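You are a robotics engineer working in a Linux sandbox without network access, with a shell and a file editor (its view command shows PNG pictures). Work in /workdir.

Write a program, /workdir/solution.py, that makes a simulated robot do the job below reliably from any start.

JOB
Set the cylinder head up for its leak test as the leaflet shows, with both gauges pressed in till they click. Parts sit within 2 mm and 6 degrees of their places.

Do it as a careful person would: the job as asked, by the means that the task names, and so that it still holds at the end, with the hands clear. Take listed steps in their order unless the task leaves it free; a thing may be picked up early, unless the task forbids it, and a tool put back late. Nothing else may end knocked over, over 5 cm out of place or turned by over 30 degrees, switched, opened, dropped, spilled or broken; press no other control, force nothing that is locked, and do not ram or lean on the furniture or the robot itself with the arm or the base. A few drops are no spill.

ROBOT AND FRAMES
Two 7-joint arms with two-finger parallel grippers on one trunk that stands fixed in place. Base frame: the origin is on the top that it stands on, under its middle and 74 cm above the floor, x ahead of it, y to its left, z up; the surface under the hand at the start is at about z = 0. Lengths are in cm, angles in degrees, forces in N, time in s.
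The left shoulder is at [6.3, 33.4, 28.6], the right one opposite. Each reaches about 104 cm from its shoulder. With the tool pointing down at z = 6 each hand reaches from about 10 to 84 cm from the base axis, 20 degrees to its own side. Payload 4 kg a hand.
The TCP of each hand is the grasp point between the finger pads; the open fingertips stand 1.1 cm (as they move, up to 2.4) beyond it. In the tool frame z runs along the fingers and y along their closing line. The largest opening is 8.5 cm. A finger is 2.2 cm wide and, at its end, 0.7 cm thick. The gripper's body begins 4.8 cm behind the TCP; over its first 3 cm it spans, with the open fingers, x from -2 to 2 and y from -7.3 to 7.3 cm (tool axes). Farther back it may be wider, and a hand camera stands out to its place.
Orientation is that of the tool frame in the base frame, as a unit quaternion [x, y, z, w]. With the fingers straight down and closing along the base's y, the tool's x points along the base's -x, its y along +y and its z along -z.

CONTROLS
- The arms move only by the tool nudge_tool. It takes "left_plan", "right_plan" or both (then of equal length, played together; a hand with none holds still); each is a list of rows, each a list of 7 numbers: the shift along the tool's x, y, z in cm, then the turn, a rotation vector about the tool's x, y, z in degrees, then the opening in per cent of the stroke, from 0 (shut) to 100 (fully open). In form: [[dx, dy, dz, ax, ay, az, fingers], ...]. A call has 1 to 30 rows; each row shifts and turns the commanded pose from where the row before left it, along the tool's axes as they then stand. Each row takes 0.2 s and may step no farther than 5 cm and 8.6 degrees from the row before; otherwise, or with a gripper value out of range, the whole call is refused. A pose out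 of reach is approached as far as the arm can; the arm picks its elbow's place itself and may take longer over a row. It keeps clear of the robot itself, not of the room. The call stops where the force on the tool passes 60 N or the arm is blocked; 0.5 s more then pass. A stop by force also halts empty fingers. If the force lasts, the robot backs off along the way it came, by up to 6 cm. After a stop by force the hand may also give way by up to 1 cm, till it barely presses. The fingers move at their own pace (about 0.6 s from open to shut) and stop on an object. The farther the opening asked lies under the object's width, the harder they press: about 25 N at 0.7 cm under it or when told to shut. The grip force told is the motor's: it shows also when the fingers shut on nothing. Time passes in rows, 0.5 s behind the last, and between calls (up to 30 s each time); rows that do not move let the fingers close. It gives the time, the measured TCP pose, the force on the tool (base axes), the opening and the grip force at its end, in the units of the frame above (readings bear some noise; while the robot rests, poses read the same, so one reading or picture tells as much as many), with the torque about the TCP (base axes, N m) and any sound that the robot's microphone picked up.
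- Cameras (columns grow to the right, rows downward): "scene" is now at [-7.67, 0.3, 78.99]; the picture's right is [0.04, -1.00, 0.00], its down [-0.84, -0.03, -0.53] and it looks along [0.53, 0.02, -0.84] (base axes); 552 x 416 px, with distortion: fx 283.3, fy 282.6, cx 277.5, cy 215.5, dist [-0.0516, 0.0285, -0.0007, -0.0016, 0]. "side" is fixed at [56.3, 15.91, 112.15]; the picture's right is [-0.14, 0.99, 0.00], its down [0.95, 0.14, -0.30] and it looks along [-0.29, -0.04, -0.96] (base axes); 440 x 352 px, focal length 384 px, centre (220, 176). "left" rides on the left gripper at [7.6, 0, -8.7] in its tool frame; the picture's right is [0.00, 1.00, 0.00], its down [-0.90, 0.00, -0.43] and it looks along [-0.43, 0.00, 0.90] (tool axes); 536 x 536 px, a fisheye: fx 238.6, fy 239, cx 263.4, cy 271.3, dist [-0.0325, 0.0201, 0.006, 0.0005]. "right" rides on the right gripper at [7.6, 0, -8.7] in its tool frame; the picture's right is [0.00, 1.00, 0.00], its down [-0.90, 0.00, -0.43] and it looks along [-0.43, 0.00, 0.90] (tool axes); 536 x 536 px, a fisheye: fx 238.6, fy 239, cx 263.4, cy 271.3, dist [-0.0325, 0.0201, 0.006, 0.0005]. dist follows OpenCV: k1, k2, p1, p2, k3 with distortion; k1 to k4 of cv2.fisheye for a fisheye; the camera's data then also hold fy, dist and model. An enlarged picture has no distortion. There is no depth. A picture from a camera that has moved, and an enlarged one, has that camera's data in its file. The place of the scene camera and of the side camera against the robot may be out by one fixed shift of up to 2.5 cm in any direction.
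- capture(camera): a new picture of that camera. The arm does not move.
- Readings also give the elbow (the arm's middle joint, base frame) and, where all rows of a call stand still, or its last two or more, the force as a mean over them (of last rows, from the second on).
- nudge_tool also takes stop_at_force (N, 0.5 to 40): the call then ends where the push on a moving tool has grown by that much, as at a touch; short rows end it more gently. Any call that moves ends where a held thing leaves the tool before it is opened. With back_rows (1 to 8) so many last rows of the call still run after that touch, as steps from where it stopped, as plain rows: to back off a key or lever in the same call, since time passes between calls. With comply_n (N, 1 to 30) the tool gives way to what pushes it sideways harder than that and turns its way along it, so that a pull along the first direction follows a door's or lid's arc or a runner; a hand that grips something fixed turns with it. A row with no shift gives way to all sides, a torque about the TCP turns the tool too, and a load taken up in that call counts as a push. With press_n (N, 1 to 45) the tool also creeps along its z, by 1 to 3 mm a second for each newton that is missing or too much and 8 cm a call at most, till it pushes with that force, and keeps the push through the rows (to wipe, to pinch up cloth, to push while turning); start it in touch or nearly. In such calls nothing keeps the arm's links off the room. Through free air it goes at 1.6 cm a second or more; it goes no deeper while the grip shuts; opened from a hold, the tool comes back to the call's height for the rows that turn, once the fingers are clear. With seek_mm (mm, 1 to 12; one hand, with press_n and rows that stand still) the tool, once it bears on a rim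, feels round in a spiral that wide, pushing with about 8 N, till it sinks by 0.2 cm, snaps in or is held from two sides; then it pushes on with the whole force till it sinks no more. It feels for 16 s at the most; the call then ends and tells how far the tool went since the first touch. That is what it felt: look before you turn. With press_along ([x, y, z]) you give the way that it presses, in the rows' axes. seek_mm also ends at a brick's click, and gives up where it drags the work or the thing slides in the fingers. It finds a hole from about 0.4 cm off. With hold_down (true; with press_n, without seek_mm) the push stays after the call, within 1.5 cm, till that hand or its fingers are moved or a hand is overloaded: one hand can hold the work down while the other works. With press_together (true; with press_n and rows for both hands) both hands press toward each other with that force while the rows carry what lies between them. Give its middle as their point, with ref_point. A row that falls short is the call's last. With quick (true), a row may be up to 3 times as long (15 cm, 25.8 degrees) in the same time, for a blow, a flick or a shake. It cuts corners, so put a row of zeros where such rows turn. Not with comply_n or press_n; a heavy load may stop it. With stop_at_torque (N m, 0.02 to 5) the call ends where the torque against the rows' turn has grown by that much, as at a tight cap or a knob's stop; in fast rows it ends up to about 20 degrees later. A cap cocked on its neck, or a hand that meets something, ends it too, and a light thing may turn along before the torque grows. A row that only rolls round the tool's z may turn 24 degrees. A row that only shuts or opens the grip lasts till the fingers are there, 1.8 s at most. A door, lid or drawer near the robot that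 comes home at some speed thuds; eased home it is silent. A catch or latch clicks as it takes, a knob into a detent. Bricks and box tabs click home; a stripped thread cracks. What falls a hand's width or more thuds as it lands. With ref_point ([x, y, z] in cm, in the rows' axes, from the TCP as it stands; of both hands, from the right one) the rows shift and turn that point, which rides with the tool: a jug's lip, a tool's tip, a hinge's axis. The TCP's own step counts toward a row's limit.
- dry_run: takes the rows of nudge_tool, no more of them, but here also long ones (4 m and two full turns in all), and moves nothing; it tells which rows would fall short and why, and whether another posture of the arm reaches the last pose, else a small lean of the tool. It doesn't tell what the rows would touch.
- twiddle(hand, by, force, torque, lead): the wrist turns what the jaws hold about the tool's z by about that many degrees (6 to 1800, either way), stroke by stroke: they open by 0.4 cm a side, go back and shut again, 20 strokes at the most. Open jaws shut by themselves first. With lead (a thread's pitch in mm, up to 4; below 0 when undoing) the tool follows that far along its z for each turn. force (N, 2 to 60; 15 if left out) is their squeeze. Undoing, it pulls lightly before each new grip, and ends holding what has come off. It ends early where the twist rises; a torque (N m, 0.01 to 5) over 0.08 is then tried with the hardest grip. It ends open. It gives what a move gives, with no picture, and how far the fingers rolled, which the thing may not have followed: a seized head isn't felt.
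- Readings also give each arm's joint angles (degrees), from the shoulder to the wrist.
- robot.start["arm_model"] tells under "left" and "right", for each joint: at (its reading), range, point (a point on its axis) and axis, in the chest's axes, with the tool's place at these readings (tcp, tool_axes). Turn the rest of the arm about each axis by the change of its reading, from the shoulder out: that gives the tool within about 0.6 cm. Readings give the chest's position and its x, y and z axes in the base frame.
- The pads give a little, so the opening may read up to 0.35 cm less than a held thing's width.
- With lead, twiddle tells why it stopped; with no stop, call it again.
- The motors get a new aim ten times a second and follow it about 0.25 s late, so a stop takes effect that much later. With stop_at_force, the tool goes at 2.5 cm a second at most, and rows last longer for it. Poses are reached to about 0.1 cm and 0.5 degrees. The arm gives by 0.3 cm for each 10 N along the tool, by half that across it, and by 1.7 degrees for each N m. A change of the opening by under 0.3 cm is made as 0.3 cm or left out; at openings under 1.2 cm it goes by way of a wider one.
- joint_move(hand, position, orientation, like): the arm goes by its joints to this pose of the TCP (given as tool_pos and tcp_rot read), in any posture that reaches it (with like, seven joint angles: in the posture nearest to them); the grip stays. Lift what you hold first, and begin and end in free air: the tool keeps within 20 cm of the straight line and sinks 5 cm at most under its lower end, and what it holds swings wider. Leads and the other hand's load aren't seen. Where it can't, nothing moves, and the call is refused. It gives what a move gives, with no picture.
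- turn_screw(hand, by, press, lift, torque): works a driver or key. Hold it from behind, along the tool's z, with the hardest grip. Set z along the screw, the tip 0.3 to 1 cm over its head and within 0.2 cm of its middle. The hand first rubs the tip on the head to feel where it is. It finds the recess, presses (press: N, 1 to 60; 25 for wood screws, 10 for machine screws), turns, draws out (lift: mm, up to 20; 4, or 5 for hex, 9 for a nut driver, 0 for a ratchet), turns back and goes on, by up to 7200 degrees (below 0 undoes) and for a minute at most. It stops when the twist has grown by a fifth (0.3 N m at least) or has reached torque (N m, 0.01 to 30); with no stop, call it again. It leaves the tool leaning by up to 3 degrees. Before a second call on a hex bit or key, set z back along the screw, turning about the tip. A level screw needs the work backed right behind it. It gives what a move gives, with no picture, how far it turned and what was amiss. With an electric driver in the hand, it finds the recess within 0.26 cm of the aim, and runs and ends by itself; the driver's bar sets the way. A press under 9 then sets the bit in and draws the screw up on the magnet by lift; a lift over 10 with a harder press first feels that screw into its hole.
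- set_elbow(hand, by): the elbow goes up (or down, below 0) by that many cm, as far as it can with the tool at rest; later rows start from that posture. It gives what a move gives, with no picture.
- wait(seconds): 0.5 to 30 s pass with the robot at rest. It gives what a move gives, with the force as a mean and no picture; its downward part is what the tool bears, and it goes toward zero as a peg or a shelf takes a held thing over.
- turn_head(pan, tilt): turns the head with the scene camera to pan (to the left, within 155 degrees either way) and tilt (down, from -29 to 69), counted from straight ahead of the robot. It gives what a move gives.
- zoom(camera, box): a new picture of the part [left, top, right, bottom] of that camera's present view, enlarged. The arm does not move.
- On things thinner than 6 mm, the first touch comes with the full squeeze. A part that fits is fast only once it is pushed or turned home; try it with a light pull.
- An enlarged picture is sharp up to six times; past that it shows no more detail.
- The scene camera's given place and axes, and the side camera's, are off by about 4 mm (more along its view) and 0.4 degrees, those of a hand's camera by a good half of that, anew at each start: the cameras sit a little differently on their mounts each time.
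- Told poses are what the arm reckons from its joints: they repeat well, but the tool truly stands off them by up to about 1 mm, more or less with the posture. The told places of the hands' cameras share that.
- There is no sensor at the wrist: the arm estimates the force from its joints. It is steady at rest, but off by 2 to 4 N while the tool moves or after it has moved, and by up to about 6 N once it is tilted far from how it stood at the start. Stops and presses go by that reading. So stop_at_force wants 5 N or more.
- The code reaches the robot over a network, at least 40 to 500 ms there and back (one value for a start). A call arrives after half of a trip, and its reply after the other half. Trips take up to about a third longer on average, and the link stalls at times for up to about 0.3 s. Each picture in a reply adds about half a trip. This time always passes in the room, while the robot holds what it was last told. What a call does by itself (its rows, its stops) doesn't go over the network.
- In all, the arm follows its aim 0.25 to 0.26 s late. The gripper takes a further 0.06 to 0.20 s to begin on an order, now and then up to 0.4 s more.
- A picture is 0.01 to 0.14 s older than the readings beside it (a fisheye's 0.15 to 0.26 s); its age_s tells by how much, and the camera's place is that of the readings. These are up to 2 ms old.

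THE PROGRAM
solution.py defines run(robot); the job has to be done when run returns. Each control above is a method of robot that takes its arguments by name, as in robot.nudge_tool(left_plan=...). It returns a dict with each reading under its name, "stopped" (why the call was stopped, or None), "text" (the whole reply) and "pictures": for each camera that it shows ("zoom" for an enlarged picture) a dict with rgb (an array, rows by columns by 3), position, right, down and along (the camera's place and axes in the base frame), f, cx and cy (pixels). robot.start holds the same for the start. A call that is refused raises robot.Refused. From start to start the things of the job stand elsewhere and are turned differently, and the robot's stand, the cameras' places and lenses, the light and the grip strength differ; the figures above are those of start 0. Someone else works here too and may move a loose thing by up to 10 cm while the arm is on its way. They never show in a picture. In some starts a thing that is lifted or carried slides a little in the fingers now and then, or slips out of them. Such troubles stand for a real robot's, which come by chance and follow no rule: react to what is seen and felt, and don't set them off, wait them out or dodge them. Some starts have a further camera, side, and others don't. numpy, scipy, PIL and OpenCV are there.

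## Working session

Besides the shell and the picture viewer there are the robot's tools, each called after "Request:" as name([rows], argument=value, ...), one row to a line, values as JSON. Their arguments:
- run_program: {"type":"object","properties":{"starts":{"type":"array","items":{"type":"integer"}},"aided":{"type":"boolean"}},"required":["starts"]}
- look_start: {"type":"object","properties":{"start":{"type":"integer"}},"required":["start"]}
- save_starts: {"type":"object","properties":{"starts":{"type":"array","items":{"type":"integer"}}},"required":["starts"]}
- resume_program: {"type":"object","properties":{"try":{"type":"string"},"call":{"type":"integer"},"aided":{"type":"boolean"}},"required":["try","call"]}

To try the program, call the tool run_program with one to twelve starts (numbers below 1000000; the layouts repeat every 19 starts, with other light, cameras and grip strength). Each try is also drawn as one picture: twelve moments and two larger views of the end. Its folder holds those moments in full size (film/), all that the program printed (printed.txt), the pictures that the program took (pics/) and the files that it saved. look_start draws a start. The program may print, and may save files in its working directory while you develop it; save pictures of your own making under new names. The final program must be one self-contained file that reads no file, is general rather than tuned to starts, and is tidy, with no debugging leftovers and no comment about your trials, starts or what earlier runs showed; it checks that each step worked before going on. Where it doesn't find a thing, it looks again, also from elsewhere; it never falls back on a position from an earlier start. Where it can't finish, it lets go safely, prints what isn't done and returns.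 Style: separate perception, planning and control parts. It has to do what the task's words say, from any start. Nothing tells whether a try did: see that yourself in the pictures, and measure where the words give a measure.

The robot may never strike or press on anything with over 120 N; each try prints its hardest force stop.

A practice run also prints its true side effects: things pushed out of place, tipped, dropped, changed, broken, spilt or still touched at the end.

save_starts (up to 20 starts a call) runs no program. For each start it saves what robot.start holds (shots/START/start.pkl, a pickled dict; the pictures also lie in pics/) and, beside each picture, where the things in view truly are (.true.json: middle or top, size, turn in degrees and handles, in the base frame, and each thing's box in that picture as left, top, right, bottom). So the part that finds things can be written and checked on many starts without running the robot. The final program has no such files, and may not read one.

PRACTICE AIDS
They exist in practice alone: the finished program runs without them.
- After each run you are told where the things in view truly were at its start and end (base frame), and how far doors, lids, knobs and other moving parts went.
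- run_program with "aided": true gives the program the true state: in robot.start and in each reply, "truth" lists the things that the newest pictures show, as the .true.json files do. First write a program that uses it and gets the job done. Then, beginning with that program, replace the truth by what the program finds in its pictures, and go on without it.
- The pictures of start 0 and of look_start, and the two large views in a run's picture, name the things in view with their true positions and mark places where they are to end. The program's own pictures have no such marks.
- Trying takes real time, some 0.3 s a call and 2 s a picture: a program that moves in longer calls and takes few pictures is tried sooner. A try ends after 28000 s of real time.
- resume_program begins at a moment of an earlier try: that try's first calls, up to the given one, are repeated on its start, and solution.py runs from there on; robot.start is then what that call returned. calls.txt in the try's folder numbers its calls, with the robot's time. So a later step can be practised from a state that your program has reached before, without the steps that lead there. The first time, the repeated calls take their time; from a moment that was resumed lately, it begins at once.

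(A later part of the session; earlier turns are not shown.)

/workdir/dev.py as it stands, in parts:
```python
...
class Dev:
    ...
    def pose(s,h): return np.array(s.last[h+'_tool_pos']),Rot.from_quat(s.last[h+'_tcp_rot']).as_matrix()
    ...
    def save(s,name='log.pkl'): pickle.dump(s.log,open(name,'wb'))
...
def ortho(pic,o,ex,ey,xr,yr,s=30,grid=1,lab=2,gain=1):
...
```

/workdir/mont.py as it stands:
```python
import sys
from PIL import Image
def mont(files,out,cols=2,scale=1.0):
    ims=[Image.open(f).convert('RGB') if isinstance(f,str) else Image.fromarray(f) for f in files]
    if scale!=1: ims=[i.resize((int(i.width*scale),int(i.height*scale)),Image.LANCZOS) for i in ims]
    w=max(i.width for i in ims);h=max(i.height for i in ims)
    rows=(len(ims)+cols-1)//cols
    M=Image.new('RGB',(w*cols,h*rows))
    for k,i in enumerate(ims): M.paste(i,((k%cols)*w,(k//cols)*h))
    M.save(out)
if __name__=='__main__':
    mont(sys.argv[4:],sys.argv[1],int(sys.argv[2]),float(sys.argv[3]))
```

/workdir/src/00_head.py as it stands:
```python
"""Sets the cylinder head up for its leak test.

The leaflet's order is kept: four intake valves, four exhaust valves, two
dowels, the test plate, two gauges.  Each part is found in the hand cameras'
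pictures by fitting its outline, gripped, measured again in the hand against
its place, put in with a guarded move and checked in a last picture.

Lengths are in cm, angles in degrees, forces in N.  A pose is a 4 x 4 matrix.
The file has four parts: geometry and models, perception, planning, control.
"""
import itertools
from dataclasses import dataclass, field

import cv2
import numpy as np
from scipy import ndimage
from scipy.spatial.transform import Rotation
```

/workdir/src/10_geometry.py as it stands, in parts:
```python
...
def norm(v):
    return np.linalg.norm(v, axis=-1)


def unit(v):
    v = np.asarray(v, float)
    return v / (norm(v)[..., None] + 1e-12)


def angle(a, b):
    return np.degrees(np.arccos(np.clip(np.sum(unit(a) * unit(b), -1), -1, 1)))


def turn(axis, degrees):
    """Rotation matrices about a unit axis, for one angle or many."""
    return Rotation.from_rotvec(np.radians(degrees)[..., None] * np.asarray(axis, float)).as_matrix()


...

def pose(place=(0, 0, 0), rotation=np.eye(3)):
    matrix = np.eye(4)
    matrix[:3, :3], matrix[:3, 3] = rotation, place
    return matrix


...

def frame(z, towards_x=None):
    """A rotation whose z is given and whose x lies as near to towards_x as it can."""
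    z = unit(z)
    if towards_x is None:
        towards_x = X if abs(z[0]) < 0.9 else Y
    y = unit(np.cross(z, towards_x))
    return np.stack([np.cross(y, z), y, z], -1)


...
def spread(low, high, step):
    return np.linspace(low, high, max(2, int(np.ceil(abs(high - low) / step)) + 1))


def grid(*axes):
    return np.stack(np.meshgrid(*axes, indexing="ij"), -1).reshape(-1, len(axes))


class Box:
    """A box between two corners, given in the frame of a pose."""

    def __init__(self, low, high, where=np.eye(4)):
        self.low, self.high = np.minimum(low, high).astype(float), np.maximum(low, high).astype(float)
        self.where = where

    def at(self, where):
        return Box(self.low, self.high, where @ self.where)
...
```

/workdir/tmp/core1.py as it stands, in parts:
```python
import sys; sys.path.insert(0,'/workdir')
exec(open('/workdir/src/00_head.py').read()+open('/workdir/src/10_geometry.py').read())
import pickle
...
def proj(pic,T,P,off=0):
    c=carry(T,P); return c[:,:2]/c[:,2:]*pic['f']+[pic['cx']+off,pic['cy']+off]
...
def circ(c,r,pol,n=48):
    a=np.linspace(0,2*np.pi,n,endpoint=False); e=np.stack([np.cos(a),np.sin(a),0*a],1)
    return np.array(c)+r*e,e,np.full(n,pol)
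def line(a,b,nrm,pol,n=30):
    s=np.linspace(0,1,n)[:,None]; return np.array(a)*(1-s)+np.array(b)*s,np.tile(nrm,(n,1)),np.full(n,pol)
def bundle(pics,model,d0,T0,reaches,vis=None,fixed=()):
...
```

```bash
cd /workdir; cat > tmp/fitplate.py <<'EOF'
exec(open('/workdir/tmp/core1.py').read())
def model(D):
    M=[]
    for s in(-1,1):
        M.append(circ([0,s*D['by'],D['bz']],D['br'],-1,40)); M.append(circ([0,s*D['by'],D['bz']],D['bi'],1,30))
        M.append(circ([0,s*D['oy'],D['oz']],D['oo'],1,60)); M.append(circ([0,s*D['oy'],D['oz']],D['oi'],-1,60))
        M.append(circ([-s*D['hx'],s*D['hy'],D['t']],D['rh'],0,24))
        M.append(line([s*D['wx'],-11,D['t']],[s*D['wx'],11,D['t']],[s,0,0],0)); M.append(line([-5,s*D['wy'],D['t']],[5,s*D['wy'],D['t']],[0,s,0],0))
        M.append(line([s*D['kx'],-.7,D['kz']],[s*D['kx'],.7,D['kz']],[s,0,0],1,10)); M.append(line([-2,s*D['ky'],D['kz']],[2,s*D['ky'],D['kz']],[0,s,0],1,15))
    return M
d0=dict(by=6,bz=2.3,br=1.05,bi=.58,oy=5.5,oz=0,oo=5.25,oi=4.95,hx=4,hy=11.4,t=1,rh=.66,wx=5.6,wy=12.6,kx=2.4,ky=1,kz=4.4)
L=pickle.load(open('runs/006_start2/log.pkl','rb')); pics=[l['pic'] for l in L if l['tag'].startswith('plate')]
D,Ts,P,x=bundle(pics,model,d0,pose([35.1,-19.7,1.4],turn(Z,1.)),[.5,.3,.2,.12,.06],fixed=('oz',))
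from mont import mont
ims=[]
for p,T in list(zip(pics,Ts))[2:]:
    im=p['rgb'].copy()
    for u in proj(p,T,P,x[12]): cv2.circle(im,tuple(np.round(u).astype(int)),1,(0,255,0),-1)
    ims.append(im)
mont([ims[0],ims[1],ims[2]],'tmp/a.png',3)
EOF
python3 tmp/fitplate.py
cat > tmp/g.py <<'EOF'
import sys; sys.path.insert(0,'/workdir')
from dev import *
from PIL import Image
M=pickle.load(open('runs/006_start15/log.pkl','rb'))
a=np.array([-np.sin(np.radians(149)),np.cos(np.radians(149)),0])
i1=ortho(M[-2]['pic'],[24.9,-44,2.1],a,np.cross([0,0,1],a),(-3,3),(-2.6,2.6),s=80,grid=.5,lab=1,gain=1.3)
i2=ortho(M[-1]['pic'],[28.7,-11.2,.6],[0,1,0],[1,0,0],(-2,2),(-2.6,2.6),s=80,grid=.5,lab=1)
L=pickle.load(open('runs/003_start0/log.pkl','rb'))
t=np.radians(9.)
i3=ortho(L[11]['pic'],[26.7,40.7,.9],[0,np.cos(t),np.sin(t)],[1,0,0.1],(-5,5),(-2,2),s=80,grid=.5,lab=1)
top=np.hstack([i1,i2]); Image.fromarray(np.vstack([top,i3[:,:top.shape[1]]])).save('tmp/b.png')
EOF
python3 tmp/g.py
```

```text
obj [ 0.014 -0.001  0.161 -0.01  -0.152 -0.406] mount [-0.036 -0.006  0.058  0.09   0.137  0.047] pix -0.32
per view [0.009 0.009 0.009 0.002 0.015 0.01 ]
{'by': 6.196, 'bz': 2.502, 'br': 1.048, 'bi': 0.636, 'oy': 5.494, 'oz': -0.0, 'oo': 5.118, 'oi': 4.756, 'hx': 3.999, 'hy': 11.393, 't': 0.916, 'rh': 0.643, 'wx': 5.599, 'wy': 12.595, 'kx': 2.511, 'ky': 0.893, 'kz': 4.697}
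```

View /workdir/tmp/a.png

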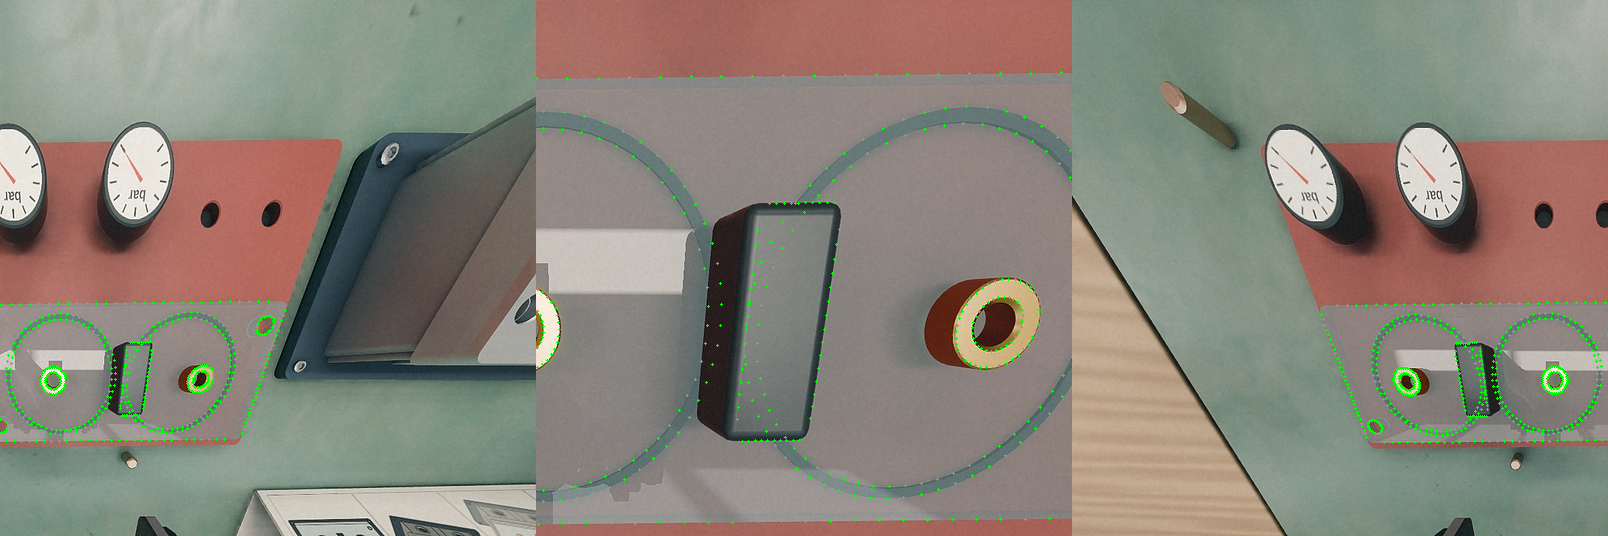

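View /workdir/tmp/b.png

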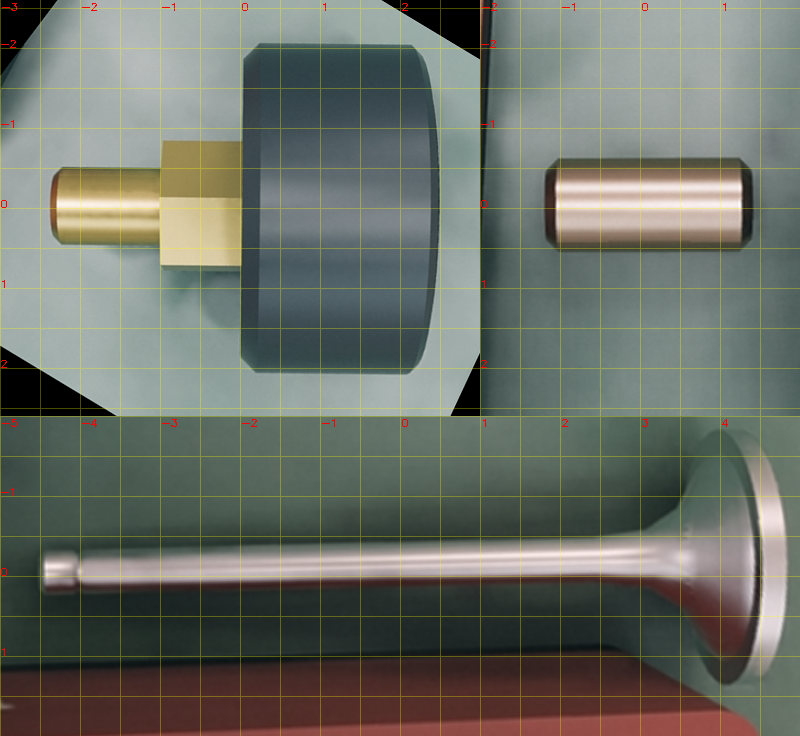

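```bash
cd /workdir; cat > tmp/g.py <<'EOF'
import sys; sys.path.insert(0,'/workdir')
from dev import *
from PIL import Image
rows=[]
for f,h,idx in(('runs/006_start15','left',(19,20,21)),('runs/006_start2','right',(40,41,42))):
    L=pickle.load(open(f+'/log.pkl','rb')); ims=[]
    for i,xr in zip(idx,((-2,2),(0.5,4.5),(2.5,6.5))):
        l=L[i]; p,R=np.array(l['state'][h+'_tool_pos']),Rot.from_quat(l['state'][h+'_tcp_rot']).as_matrix()
        print(l['state'][h+'_opening'],l['pic']['f'], R.T@(l['pic']['position']-p), (R.T@l['pic']['along']).round(4))
        ims.append(ortho(l['pic'],p+1.1*R[:,0],R[:,1],-R[:,2],xr,(-3.2,3),s=70,grid=.5,lab=1,gain=1.6))
    rows.append(np.hstack(ims))
Image.fromarray(np.hstack(rows)).save('tmp/a.png')
EOF
python3 tmp/g.py
```

```text
0.0 529.0 [ 7.52340278 -0.038156   -8.69753728] [-0.4309 -0.0024  0.9025]
4.28 529.0 [ 7.52340278 -0.038156   -8.69753728] [-0.4309 -0.0024  0.9025]
8.48 529.0 [ 7.51694798 -0.03051825 -8.69752044] [-0.4308 -0.0025  0.9025]
0.0 529.0 [ 7.56916628  0.03544835 -8.66354807] [-0.4298  0.0018  0.9029]
4.24 529.0 [ 7.56916628  0.03544835 -8.66354807] [-0.4298  0.0018  0.9029]
8.53 529.0 [ 7.56916628  0.03544835 -8.66354807] [-0.4298  0.0018  0.9029]
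```

View /workdir/tmp/a.png

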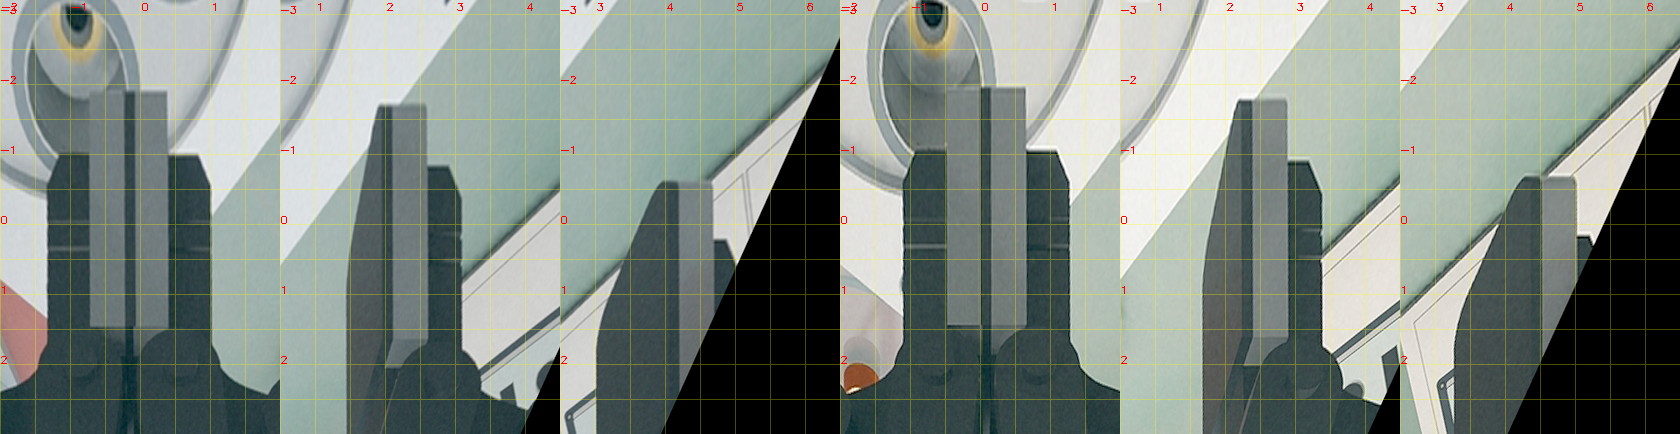

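```bash
cd /workdir; python3 - <<'EOF'
s=open('src/10_geometry.py').read()
i=s.index('class Box:')
s=s[:i]+'''def slab(start, way, low, high):
    """Where a line enters and leaves the space between two bounds."""
    way = np.where(np.abs(way) < 1e-9, 1e-9, way)
    a, b = (low - start) / way, (high - start) / way
    return np.minimum(a, b), np.maximum(a, b)


@dataclass
class Box:
    """A box between two corners that are given in the frame of a pose."""
    low: tuple
    high: tuple
    where: np.ndarray = field(default_factory=pose)

    def at(self, where):
        return type(self)(self.low, self.high, where @ self.where)

    def grown(self, by):
        return type(self)(np.subtract(self.low, by), np.add(self.high, by), self.where)

    def ball(self):
        """The middle and radius of a sphere around it."""
        return carry(self.where, np.add(self.low, self.high) / 2), norm(np.subtract(self.high, self.low)) / 2

    def excess(self, local):
        return np.maximum(self.low - local, local - self.high)

    def passage(self, start, way):
        enter, leave = slab(start, way, self.low, self.high)
        return enter.max(-1), leave.min(-1)

    def distance(self, points):
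        over = self.excess(carry(inverse(self.where), points))
        return norm(np.maximum(over, 0)) + np.minimum(over.max(-1), 0)

    def hides(self, points, eye):
        """Whether the line of sight from the eye to each point passes through it."""
        back = inverse(self.where)
        start = carry(back, eye)
        enter, leave = self.passage(start, carry(back, points) - start)
        return (enter < leave) & (enter < 1) & (leave > 0)

    def skin(self, step):
        """Points on its surface."""
        points = grid(*[spread(a, b, step) for a, b in zip(self.low, self.high)])
        outer = (np.isclose(points, self.low) | np.isclose(points, self.high)).any(1)
        return carry(self.where, points[outer])


class Cylinder(Box):
    """The cylinder along z that fills a box centred on that axis."""

    def excess(self, local):
        z = local[..., 2]
        return np.stack([norm(local[..., :2]) - self.high[0], np.maximum(self.low[2] - z, z - self.high[2])], -1)

    def passage(self, start, way):
        a = np.sum(way[..., :2] ** 2, -1) + 1e-12
        middle = -np.sum(start[..., :2] * way[..., :2], -1) / a
        half = np.sqrt(np.maximum(middle ** 2 - (np.sum(start[..., :2] ** 2, -1) - self.high[0] ** 2) / a, 0))
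        enter, leave = slab(start[..., 2], way[..., 2], self.low[2], self.high[2])
        return np.maximum(enter, middle - half), np.minimum(leave, middle + half)

    def skin(self, step):
        radius = self.high[0]
        a, z = grid(spread(0, 2 * np.pi, min(step / radius, 1.6))[1:], spread(self.low[2], self.high[2], step)).T
        return carry(self.where, np.stack([radius * np.cos(a), radius * np.sin(a), z], -1))


def cylinder(radius, low, high, where=pose()):
    return Cylinder((-radius, -radius, low), (radius, radius, high), where)


def block(half_x, half_y, low, high, where=pose()):
    return Box((-half_x, -half_y, low), (half_x, half_y, high), where)


def clearance(points, solids, enough=5.0):
    """Each point's distance from the nearest solid, counted up to `enough`."""
    flat = points.reshape(-1, 3)
    nearest = np.full(len(flat), float(enough))
    for solid in solids:
        middle, radius = solid.ball()
        offset = flat - middle
        near = np.flatnonzero(np.einsum("ij,ij->i", offset, offset) < (radius + enough) ** 2)
        nearest[near] = np.minimum(nearest[near], solid.distance(flat[near]))
    return nearest.reshape(points.shape[:-1])


def hidden(points, eye, solids):
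    result = np.zeros(points.shape[:-1], bool)
    for solid in solids:
        result |= solid.hides(points, eye)
    return result

'''
a=s.index('def pose('); b=s.index('def frame(')
s=s[:a]+'''def pose(place=np.zeros(3), rotation=np.eye(3)):
    """One pose, or a stack of them."""
    place, rotation = np.asarray(place, float), np.asarray(rotation, float)
    matrix = np.zeros(np.broadcast_shapes(place.shape[:-1], rotation.shape[:-2]) + (4, 4))
    matrix[..., :3, :3], matrix[..., :3, 3], matrix[..., 3, 3] = rotation, place, 1
    return matrix


def small_pose(six):
    """The pose for a shift and a rotation vector."""
    return pose(six[..., :3], Rotation.from_rotvec(six[..., 3:], degrees=True).as_matrix())


def inverse(matrix):
    back = np.swapaxes(matrix[..., :3, :3], -1, -2)
    return pose(-(back @ matrix[..., :3, 3:])[..., 0], back)


def carry(matrix, points):
    """Points moved by a pose; a stack of poses gives a stack of point sets."""
    shift = matrix[:3, 3] if matrix.ndim == 2 else matrix[..., None, :3, 3]
    return np.asarray(points, float) @ np.swapaxes(matrix[..., :3, :3], -1, -2) + shift


def shifted(matrix, shift):
    return pose(matrix[..., :3, 3] + shift, matrix[..., :3, :3])


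'''+s[b:]
s=s.replace('''def frame(z, towards_x=None):
    """A rotation whose z is given and whose x lies as near to towards_x as it can."""
    z = unit(z)
    if towards_x is None:
        towards_x = X if abs(z[0]) < 0.9 else Y
''','''def frame(z, towards_x=(0.8, 0.6, 0.01)):
    """A rotation whose z is given and whose x lies as near to towards_x as it can."""
    z = unit(z)
''')
open('src/10_geometry.py','w').write(s)
EOF
cat > src/20_models.py <<'EOF'

# =============================================================================
# Models: the shapes of the job's things and of the robot's hand
# =============================================================================
# A shape has solids, for collisions and for what it hides, and an outline:
# points on its edges, each with a tangent, a polarity (1: brighter to the left
# of the tangent as seen from above, -1: darker, 0: either) and a group.  A shape
# counts as seen only where each of its groups is.

def ring(x, y, z, radius, polarity, count, group=0):
    a = np.linspace(0, 2 * np.pi, count, endpoint=False)
    c, s, one = np.cos(a), np.sin(a), np.ones(count)
    return np.stack([x + radius * c, y + radius * s, z * one, -s, c, 0 * one, polarity * one, group * one], 1)


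def line(a, b, polarity, count, group=0):
    points = np.linspace(a, b, count + 2)[1:-1]
    return np.hstack([points, np.tile([*unit(np.subtract(b, a)), polarity, group], (count, 1))])


def polygon(corners, polarity, step, group=0):
    sides = zip(corners, np.roll(corners, -1, 0))
    return np.vstack([line(a, b, polarity, int(norm(np.subtract(b, a)) / step), group) for a, b in sides])


def rectangle(half_x, half_y, z, polarity, step, group=0):
    return polygon([(half_x * i, half_y * j, z) for i, j in ((1, -1), (1, 1), (-1, 1), (-1, -1))],
                   polarity, step, group)


class Rigid:
    """A shape whose edges are the same from wherever it is seen."""

    def __init__(self, name, solids, edges, covers=(), middle=0.0):
        self.name, self.solids, self.covers, self.middle = name, solids, covers, middle * Z
        self.edges = np.vstack(edges)

    def outline(self, eyes, every=1):
        """Points, tangents, polarity, group and visibility as seen from each eye (N x 1 x 3)."""
        edges = self.edges[::every]
        points = np.broadcast_to(edges[:, :3], (len(eyes), len(edges), 3))
        return points, edges[:, 3:6], edges[:, 6], edges[:, 7], ~hidden(points, eyes, self.covers)


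class Turned:
    """A shape turned about its z, which rises from the end that goes in first.

    rims: (radius, z, slopes of the two faces that meet there, polarity, count, group);
    a slope is the angle of the face's normal above the level.
    flanks: (radius, z, radius, z, count, group), cones whose sides show against the background.
    """

    def __init__(self, name, sections, rims, flanks):
        self.name, self.sections = name, sections
        self.solids = [cylinder(*section) for section in sections]
        self.radius, _, self.length = sections[-1]
        self.covers = [self.solids[-1].grown(-0.14)]
        self.middle = self.length / 2 * Z
        self.rims = np.array([(r, z, low, high, polarity, group, a) for r, z, low, high, polarity, count, group in rims
                              for a in np.linspace(0, 2 * np.pi, count, endpoint=False)])
        self.flanks = np.array([(r, z, (r0 - r1) / (z1 - z0), group, side) for r0, z0, r1, z1, count, group in flanks
                                for side in (1, -1) for r, z in np.linspace((r0, z0), (r1, z1), count)])

    def outline(self, eyes, every=1):
        away, height, bearing = norm(eyes[..., :2]), eyes[..., 2], np.arctan2(eyes[..., 1], eyes[..., 0])

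        r, z, low, high, polarity, rim_group, a = self.rims[::every].T
        c, s, one = np.cos(a + bearing), np.sin(a + bearing), np.ones_like(away)
        rim_points, rim_tangents = np.stack([r * c, r * s, z * one], -1), np.stack([-s, c, 0 * c], -1)
        facing = [np.cos(slope) * (away * np.cos(a) - r) + np.sin(slope) * (height - z) > 0
                  for slope in np.radians([low, high])]

        r, z, taper, flank_group, side = self.flanks[::every].T
        cosine = (r - taper * (height - z)) / (away + 1e-9)
        a = bearing + side * np.arccos(np.clip(cosine, -1, 1))
        c, s = np.cos(a), np.sin(a)
        flank_points = np.stack([r * c, r * s, z * one], -1)
        flank_tangents = np.stack([-taper * c, -taper * s, np.ones_like(c)], -1)

        points = np.concatenate([rim_points, flank_points], 1)
        visible = np.concatenate([facing[0] | facing[1], np.abs(cosine) < 0.9], 1)
        return (points, np.concatenate([rim_tangents, flank_tangents], 1), np.r_[polarity, 0 * r],
                np.r_[rim_group, flank_group], visible & ~hidden(points, eyes, self.covers))


def valve(name, radius):
    return Turned(name, [(0.3, 0, 8.8), (0.75, 7.7, 8.8), (radius, 8.35, 8.8)],
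                  rims=[(radius, 8.78, 0, 90, 0, 40, 1), (radius, 8.52, -45, 0, 0, 24, 1),
                        (0.27, 0.03, -90, -5, 0, 12, 2)],
                  flanks=[(0.29, 0.7, 0.29, 3.4, 12, 2), (0.29, 3.7, 0.29, 6.9, 12, 0)])


INTAKE, EXHAUST = valve("intake valve", 1.6), valve("exhaust valve", 1.35)

DOWEL = Turned("dowel", [(0.58, 0, 2.6)],
               rims=[(0.45, 2.6, 45, 90, 0, 20, 0), (0.58, 2.47, 0, 45, 0, 20, 0),
                     (0.45, 0.0, -90, -45, 0, 20, 0), (0.58, 0.13, -45, 0, 0, 20, 0)],
               flanks=[(0.58, 0.3, 0.58, 2.3, 12, 1)])

GAUGE = Turned("gauge", [(0.48, 0, 1.4), (0.85, 1.4, 2.4), (2.1, 2.4, 4.6)],
               rims=[(1.85, 4.61, 85, 90, 1, 40, 0), (2.08, 4.4, 0, 45, 0, 32, 0),
                     (2.08, 2.6, -45, 0, 0, 32, 1), (0.47, 0.1, -45, 0, 0, 8, 1)],
               flanks=[(2.08, 2.8, 2.08, 4.2, 8, 1), (0.47, 0.2, 0.47, 1.2, 5, 1)])

# The head's frame lies on the table under its middle, x towards the intake side.
DECK, SEAT, GUIDE = 10.6, 10.24, 8.17
SEATS = {shape: [(x, y) for y in (-7.55, -3.45, 3.45, 7.55)] for shape, x in ((INTAKE, 2.05), (EXHAUST, -2.05))}
DOWEL_HOLES = [(4.0, -11.4), (-4.0, 11.4)]
HEAD = Rigid("cylinder head", [block(6.55, 12.6, 0, DECK), block(7.5, 14, 0, 1.6)],
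             [rectangle(6.55, 12.6, DECK, 1, 0.8)]
             + [ring(x, y, SEAT, shape.radius + 0.16, -1, 24, 1) for shape in SEATS for x, y in SEATS[shape]]
             + [ring(0, y, DECK, 4.67, -1, 30, 1) for y in (-5.5, 5.5)], middle=DECK)

# The plate's frame lies in its underside, y along its length.
BOSSES, BOSS_TOP = [(0, -6.2), (0, 6.2)], 2.6
HANDLE = block(2.5, 1.0, 1.0, 4.5)
PLATE = Rigid("test plate",
              [block(5.6, 12.6, 0, 1.0)] + [cylinder(1.05, 1, BOSS_TOP, pose((x, y, 0))) for x, y in BOSSES] + [HANDLE],
              [rectangle(5.6, 12.6, 1.0, 0, 1.0), rectangle(2.47, 0.97, 4.4, -1, 0.5, 1)]
              + [ring(x, y, BOSS_TOP, r, polarity, 30, 2) for x, y in BOSSES for r, polarity in ((1.05, 1), (0.635, -1))]
              + [ring(0, y, 0.08, r, polarity, 30, 3) for y in (-5.5, 5.5) for r, polarity in ((5.12, -1), (4.76, 1))]
              + [ring(x, y, 1.0, 0.645, 0, 12) for x, y in DOWEL_HOLES],
              covers=[HANDLE.grown(-0.15)], middle=1.0)

VALVE_BOARD = Rigid("valve board", [block(6, 10.5, 0, 3.4)], [rectangle(6, 10.5, 3.4, 0, 0.6)], middle=3.4)
VALVE_BOARD_HOLES = [(x, y, 0.4) for x in (-3, 3) for y in (-7.8, -2.6, 2.6, 7.8)]
GAUGE_BOARD = Rigid("gauge board", [block(10.5, 13.5, 0, 1.4)], [rectangle(10.5, 13.5, 1.4, 0, 0.8)], middle=1.4)

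# The leaflet stands like a tent and faces -x.
LEAFLET = Rigid("leaflet",
                [block(0.3, 21, 0, 28.3, pose((x, 0, 0), turn(Y, lean))) for x, lean in ((-9.5, 20), (9.5, -20))],
                [polygon([(-9.6, 21, 0.1), (-9.6, -21, 0.1), (0, -21, 26.5), (0, 21, 26.5)], 0, 1.2)])


@dataclass(eq=False)
class Thing:
    shape: object
    pose: np.ndarray
    score: float = 0.0

    @property
    def middle(self):
        return carry(self.pose, self.shape.middle)

    @property
    def axis(self):
        return self.pose[:3, 2]

    def solids(self):
        return [solid.at(self.pose) for solid in self.shape.solids]


def solids_of(things):
    return [solid for thing in things for solid in thing.solids()]


# The hand, in the tool's frame.
STROKE, PAD_LENGTH, PAD_HALF = 8.5, 3.75, 1.1


def fingertip(opening):
    """How far the fingertips stand beyond the TCP; they swing on links as they open."""
    return np.sqrt(5.71 ** 2 - (opening / 2 - 0.49) ** 2) - 3.28


def finger_solids(opening):
    inner, tip = opening / 2, fingertip(opening)
    knuckle = np.array([0, inner + 2.7, tip - 4.4])
    link = np.array([0, 5.8 + 0.13 * opening, tip - 8.8 - 0.15 * opening]) - knuckle
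    finger = [Box((-PAD_HALF, inner, tip - PAD_LENGTH), (PAD_HALF, inner + 0.7, tip)),
              Box((-0.75, inner + 0.7, tip - PAD_LENGTH), (0.75, inner + 1.35, tip - 0.6)),
              Box((-1.5, inner, tip - 5.5), (1.5, inner + 2.9, tip - PAD_LENGTH + 0.15)),
              block(1.4, 0.8, -0.6, norm(link) + 0.6, pose(knuckle, frame(link, X)))]
    return finger + [solid.at(pose(rotation=turn(Z, 180))) for solid in finger]


HAND_BODY = [block(2.0, 3.2, -7, -4.4), block(2.0, 4.4, -10.3, -6.5), cylinder(3.9, -17, -10.2),
             Box((-6, -1.6, -12.5), (-3.2, 1.6, -8.5)), Box((6, -1.6, -12.1), (10.1, 1.6, -8.4)),
             Box((3.5, -4.8, -17.4), (8.3, 4.8, -14.3))]


def pad_stripes(opening):
    """The pale sides of the two pads, which face the hand's camera."""
    inner, tip = opening / 2, fingertip(opening)
    low, high = tip - PAD_LENGTH, tip - 0.45
    edges = [line((PAD_HALF, side * (inner + y), low + 0.3), (PAD_HALF, side * (inner + y), high - 1.2), 0, 20)
             for side in (1, -1) for y in (0.15, 0.65)]
    edges += [line((PAD_HALF, side * inner, high), (PAD_HALF, side * (inner + 0.65), high), 0, 12) for side in (1, -1)]
    return Rigid("pads", [], edges)

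EOF
cat > src/30_vision.py <<'EOF'

# =============================================================================
# Perception: pictures, and fitting outlines to them
# =============================================================================

def camera_pose(picture):
    u, _, v = np.linalg.svd(np.stack([picture["right"], picture["down"], picture["along"]], 1))
    return pose(picture["position"], u @ v)


def zoom_box(lens, camera, points):
    """The box in a fisheye picture whose enlargement just shows these points."""
    local = carry(inverse(camera), points)
    flat = np.clip(local[:, :2] / np.maximum(local[:, 2:], 0.5), -1.1, 1.1)
    middle, half = (flat.min(0) + flat.max(0)) / 2, max(np.ptp(flat, axis=0).max() / 2, 0.19)
    window = middle + half * grid([-1, 0, 1], [-1, 0, 1]).reshape(3, 3, 2)
    radius = norm(window)[..., None] + 1e-9
    pixels = window / radius * np.arctan(radius) * lens["f"] + (lens["cx"], lens["cy"])
    box = [pixels[0, :, 0].max(), pixels[:, 0, 1].max(), pixels[2, :, 0].min(), pixels[:, 2, 1].min()]
    return [int(value) for value in np.clip(np.round(box), 0, lens["rgb"].shape[0])]


def sample(image, pixels):
    """The image's values at pixels (N x M x 2), zero outside it."""
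    pixels = np.clip(pixels, -9, 9999).astype(np.float32)
    return np.concatenate([cv2.remap(image, pixels[i:i + 30000], None, cv2.INTER_LINEAR)
                           for i in range(0, len(pixels), 30000)])


class View:
    """An enlarged picture, with the pose of its camera and the fingers that stand in it."""

    def __init__(self, picture, camera, fingers=()):
        self.picture, self.camera, self.fingers = picture, camera, list(fingers)
        self.eye, self.f = camera[:3, 3], picture["f"]
        self.centre = np.array([picture["cx"], picture["cy"]]) - 0.5
        self.rgb = cv2.GaussianBlur(picture["rgb"].astype(np.float32), (0, 0), 0.7)
        self._tensor, self._grain = None, {}

    def pixels(self, local):
        """Where points given in the camera's frame are in the picture."""
        return local[..., :2] / np.maximum(local[..., 2:], 0.1) * self.f + self.centre

    def project(self, points):
        return self.pixels(carry(inverse(self.camera), points))

    def inside(self, pixels, border=3):
        return ((pixels > border) & (pixels < np.array(self.rgb.shape[1::-1]) - border)).all(-1)

    def scale(self, point):
        """Pixels to the cm at a point."""
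        return self.f / max(carry(inverse(self.camera), point)[2], 1.0)

    def colour(self, points):
        return sample(self.rgb, self.project(points).reshape(1, -1, 2))[0]

    def grain(self, blur):
        """A map of how clearly the edges within `blur` pixels run one way, as a vector at twice their angle."""
        level = int(np.clip(np.round(2 * np.log2(blur)), 0, 9))
        if self._tensor is None:
            image = np.log(self.rgb + 25)
            gx, gy = (cv2.Sobel(image, cv2.CV_32F, i, 1 - i, scale=1 / 8) for i in (1, 0))
            xx, yy, xy = ((a * b).mean(-1) for a, b in ((gx, gx), (gy, gy), (gx, gy)))
            floor = max(6 * np.median(xx + yy), 0.012 ** 2)
            self._tensor = np.dstack([xx - yy, 2 * xy, xx + yy]) / (xx + yy + 8 * floor)[..., None]
        if level not in self._grain:
            sigma = 2 ** (level / 2)
            smooth = cv2.GaussianBlur(self._tensor, (0, 0), sigma)
            self._grain[level] = smooth[..., :2] / (smooth[..., 2:] + 0.03 + 0.15 / sigma)
        return self._grain[level]

    def edges(self, pixels, normals, polarity, reach):
        """The offset along each normal to the likeliest edge within reach, and that edge's weight."""
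        offsets = np.arange(-np.ceil(reach) - 2, np.ceil(reach) + 2.5)
        line_ = pixels[:, None] + offsets[:, None] * normals[:, None]
        along = normals[:, None, ::-1] * (1, -1)
        profile = sum(sample(self.rgb, line_ + k * along) for k in (-2, 0, 2)) / 3
        step = profile[:, 2:] - profile[:, :-2]
        strength = norm(step) / (profile[:, 1:-1].sum(-1) + 75) * 3 ** 0.5
        strength = np.where(step.sum(-1) * polarity[:, None] < 0, 0, strength)
        before, here, after = strength[:, :-2], strength[:, 1:-1], strength[:, 2:]
        offsets = offsets[2:-2] + 0.5 * (before - after) / np.minimum(before - 2 * here + after, -1e-6)
        weight = np.where((here >= before) & (here > after) & (here > 0.025), here / (here + 0.05), 0)
        best = np.argmax(weight * np.exp(-1.5 * (offsets / reach) ** 2), 1)[:, None]
        return np.take_along_axis(offsets, best, 1)[:, 0], np.take_along_axis(weight, best, 1)[:, 0]


def trace(view, shape, poses, screens=(), every=1, camera=None):
    """A shape's outline in a view for each of a stack of poses."""
    camera = view.camera if camera is None else camera
    points, tangents, polarity, group, visible = shape.outline(carry(inverse(poses), camera[None, :3, 3]), every)
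    to_camera = inverse(camera) @ poses
    pixels = view.pixels(carry(to_camera, points))
    along = view.pixels(carry(to_camera, points + 0.01 * tangents)) - pixels
    visible = visible & view.inside(pixels)
    if len(screens):
        visible &= ~hidden(carry(poses, points), camera[:3, 3], screens)
    return points, pixels, unit(along[..., ::-1] * (1, -1)), polarity, group, visible


def rough_scores(views, shape, poses, blur, screens=(), every=3):
    """How well the outline at each pose runs along the pictures' edges, to within `blur` cm."""
    scores, middle = [], carry(poses, shape.middle[None]).mean((0, 1))
    for chunk in np.array_split(poses, 1 + len(poses) // 4000):
        total = seen = 0
        for view in views:
            _, pixels, normals, _, group, visible = trace(view, shape, chunk, screens, every)
            grain, (nx, ny) = sample(view.grain(blur * view.scale(middle)), pixels), np.moveaxis(normals, -1, 0)
            members = (group[:, None] == np.unique(group)).astype(float)
            total = total + (visible * (grain[..., 0] * (nx * nx - ny * ny) + grain[..., 1] * 2 * nx * ny)) @ members
            seen = seen + visible @ members
        means = total / (seen + 0.15 * len(views) * members.sum(0))
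        scores.append((means.mean(1) + means.min(1)) / 2)
    return np.concatenate(scores)


def distinct(shape, poses, scores, apart, count):
    """The best poses, none of which lies within `apart` cm of a better one."""
    order = np.argsort(-scores)[:60 * count]
    marks = carry(poses[order], np.array([shape.middle, 0 * Z] if isinstance(shape, Turned) else 5 * np.eye(3)))
    free, chosen = np.ones(len(order), bool), []
    while free.any() and len(chosen) < count:
        best = np.argmax(free)
        chosen.append(order[best])
        free &= norm(marks - marks[best]).max(1) > apart
    return poses[chosen], scores[chosen]


def about_middle(shape, six):
    """A small move of a shape, in its own axes and about its middle."""
    return pose(shape.middle) @ small_pose(six) @ pose(-shape.middle)


def climb(views, shape, seeds, blur, freedom, screens=(), keep=60):
    """The best poses near the best seeds, found by trying ever smaller random moves."""
    random = np.random.default_rng(0)
    poses, _ = distinct(shape, seeds, rough_scores(views, shape, seeds, blur, screens[:2], 5), 2 * blur, keep)
    for share in (1.0, 0.7, 0.45, 0.3):
        moves = random.normal(size=(40 * len(poses), 6)) * freedom * share
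        moves[::40] = 0
        tried = np.repeat(poses, 40, 0) @ about_middle(shape, moves)
        scores = rough_scores(views, shape, tried, blur * share, screens[:2]).reshape(-1, 40)
        poses = tried.reshape(-1, 40, 4, 4)[np.arange(len(scores)), scores.argmax(1)]
        poses, scores = distinct(shape, poses, scores.max(1), 2 * blur, max(3, int(keep * share)))
    return poses


def match(view, shape, where, screens, reach, camera=None):
    """The visible outline points that have an edge within `reach` cm, with where it is."""
    points, pixels, normals, polarity, group, visible = trace(
        view, shape, where[None], view.fingers + list(screens), camera=camera)
    visible, scale = visible[0], view.scale(carry(where, shape.middle))
    points, pixels, normals, group = points[0, visible], pixels[0, visible], normals[0, visible], group[visible]
    offsets = weights = np.zeros(0)
    if visible.any():
        offsets, weights = view.edges(pixels, normals, polarity[visible], max(2.0, reach * scale))
    return points, pixels + offsets[:, None] * normals, normals, weights, offsets / scale, group, scale


def align(arrange, sightings, doubt, reaches):
    """Finds the small corrections that lay outlines on the pictures' edges.

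    sightings: (view, shape, screens); arrange(x): (camera pose, shape pose) for each of them;
    doubt: how far each correction may be expected to go.
    """
    x = np.zeros(len(doubt))
    for reach in reaches:
        matches = [match(view, shape, where, screens, reach, camera)
                   for (view, shape, screens), (camera, where) in zip(sightings, arrange(x))]
        weights = np.concatenate([m[3] for m in matches])

        def misfit(x):
            return np.concatenate([
                np.sum((view.pixels(carry(inverse(camera) @ where, m[0])) - m[1]) * m[2], -1) / m[6]
                for (view, _, _), (camera, where), m in zip(sightings, arrange(x), matches)])

        error, start = misfit(x), x.copy()
        slope = np.stack([(misfit(x + 1e-3 * step) - error) * 1e3 for step in np.eye(len(x))], 1)
        for width in (1.0, 0.6, 0.4, 0.3, 0.3):
            now = error + slope @ (x - start)
            trust = weights / (1 + (now / (width * reach)) ** 2) / (2 * max(reach, 0.1)) ** 2
            x = x - np.linalg.solve(slope.T * trust @ slope + np.diag(1 / doubt ** 2),
                                    slope.T @ (trust * now) + x / doubt ** 2)
    return x


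def support(views, shape, where, screens=(), within=0.1):
    """The share of the visible outline that lies on edges, judged mostly by its worst group."""
    found = [match(view, shape, where, screens, within) for view in views]
    hits = np.concatenate([(m[3] > 0) & (np.abs(m[4]) < max(within, 1 / m[6])) for m in found])
    group = np.concatenate([m[5] for m in found])
    shares = [hits[group == g].mean() for g in np.unique(group) if np.sum(group == g) >= 8]
    return (np.mean(shares) + 2 * np.min(shares)) / 3 * len(hits) / (len(hits) + 6) if shares else 0.0


def fit(views, shape, guess, doubt, screens=(), reaches=(0.4, 0.25, 0.15, 0.1)):
    """The thing of that shape that fits the pictures best near a guessed pose."""
    def arrange(x):
        where = guess @ about_middle(shape, x)
        return [(view.camera, where) for view in views]

    x = align(arrange, [(view, shape, screens) for view in views], np.asarray(doubt, float), reaches)
    where = guess @ about_middle(shape, x)
    return Thing(shape, where, support(views, shape, where, screens, max(reaches[-1], 0.06)))

EOF
cat > build.sh <<'EOF'
#!/bin/bash
cd /workdir; cat src/[0-8]*.py > lib.py; python3 -c "import lib"
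EOF
chmod +x build.sh; ./build.sh
cat >> dev.py <<'EOF'
def overlay(view,things,screens=(),cols=None):
    import cv2,lib
    im=view.picture['rgb'].copy()
    for k,t in enumerate(things):
        _,px,_,_,_,vis=lib.trace(view,t.shape,t.pose[None],list(view.fingers)+list(screens))
        c={'intake valve':(0,255,255),'exhaust valve':(255,255,0)}.get(t.shape.name,(0,255,0))
        for u in px[vis]: cv2.circle(im,tuple(np.round(u*16).astype(int)),14,c,-1,cv2.LINE_AA,4)
    return im
EOF
cat > tmp/t1.py <<'EOF'
import sys; sys.path.insert(0,'/workdir')
from lib import *
import pickle,time
np.set_printoptions(precision=3,suppress=True,linewidth=200)
NOM=pose((7.56,0,-8.68),np.array([[0,1,0],[-.9024,0,-.4309],[-.4309,0,.9024]]).T)
for f,H,h,rng in(('runs/006_start2',[27.5,10,0],'right',range(22,43)),('runs/006_start15',[32.5,5,0],'left',range(1,22)),('runs/006_start15',[32.5,5,0],'right',range(22,43)),('runs/006_start2',[27.5,10,0],'left',range(1,22))):
    L=pickle.load(open(f+'/log.pkl','rb')); L=[L[i] for i in rng]
    hv=[View(l['pic'],camera_pose(l['pic'])) for l in L if l['tag']=='head']
    fv=[(View(l['pic'],camera_pose(l['pic'])),l['state'][h+'_opening']) for l in L if l['tag']=='fingers'][1:]
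    for mode in('head','pads','both'):
        S=[(v,HEAD,()) for v in hv]*(mode!='pads')+[(v,pad_stripes(o),()) for v,o in fv]*(mode!='head')
        def arrange(x):
            return [(v.camera@small_pose(x[:6]), pose(H)@about_middle(HEAD,x[6:]) if s is HEAD else v.camera@inverse(NOM)) for v,s,_ in S]
        t=time.time(); x=align(arrange,S,np.array([.2,.2,.2,.3,.3,.3,.5,.5,.03,.05,.05,1]),(.5,.3,.2,.1,.06))
        print(mode,'tool-frame shift',NOM[:3,:3]@x[:3],x[3:6],'head',x[6:],'tcp err',carry(NOM@small_pose(x[:6])@inverse(NOM),[0,0,0]),round(time.time()-t,2))
EOF
python3 tmp/t1.py
```

```text
head tool-frame shift [-0.018 -0.048 -0.034] [ 0.098  0.158 -0.021] head [ 0.124 -0.037 -0.004 -0.004 -0.002 -0.095] tcp err [-0.003 -0.017 -0.021] 0.11
pads tool-frame shift [-0.015 -0.043  0.016] [ 0.001 -0.017  0.012] head [0. 0. 0. 0. 0. 0.] tcp err [-0.015 -0.047  0.016] 0.02
both tool-frame shift [-0.022 -0.075 -0.033] [0.105 0.2   0.031] head [ 0.125 -0.041 -0.005 -0.003 -0.002 -0.119] tcp err [-0.006 -0.038 -0.02 ] 0.13
head tool-frame shift [-0.026  0.041 -0.019] [ 0.106  0.138 -0.17 ] head [-0.064 -0.156 -0.004 -0.001 -0.001 -0.082] tcp err [-0.01   0.077 -0.005] 0.11
pads tool-frame shift [ 0.014  0.089 -0.051] [-0.012  0.036 -0.027] head [0. 0. 0. 0. 0. 0.] tcp err [ 0.012  0.098 -0.053] 0.02
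both tool-frame shift [-0.01   0.06  -0.022] [ 0.066  0.116 -0.2  ] head [-0.066 -0.15  -0.001 -0.001 -0.001 -0.065] tcp err [ 0.001  0.093 -0.014] 0.13
head tool-frame shift [ 0.045 -0.082 -0.55 ] [-0.087 -0.066 -0.058] head [-0.037  0.018 -0.014  0.    -0.001  0.191] tcp err [ 0.032 -0.092 -0.562] 0.14
pads tool-frame shift [ 0.049 -0.079 -0.005] [ 0.009 -0.033  0.017] head [0. 0. 0. 0. 0. 0.] tcp err [ 0.05  -0.087 -0.003] 0.02
both tool-frame shift [ 0.06  -0.08  -0.549] [-0.118 -0.071 -0.059] head [-0.04   0.018 -0.013  0.001 -0.002  0.19 ] tcp err [ 0.042 -0.09  -0.565] 0.13
head tool-frame shift [-0.166  0.16   0.071] [-0.015 -0.014  0.212] head [ 0.128  0.046 -0.001  0.001 -0.001  0.029] tcp err [-0.168  0.146  0.069] 0.13
pads tool-frame shift [-0.041  0.057 -0.127] [-0.056  0.023 -0.   ] head [0. 0. 0. 0. 0. 0.] tcp err [-0.049  0.061 -0.134] 0.03
both tool-frame shift [-0.178  0.155  0.064] [ 0.001 -0.005  0.217] head [ 0.134  0.044  0.001  0.001 -0.001  0.029] tcp err [-0.178  0.142  0.064] 0.14
```

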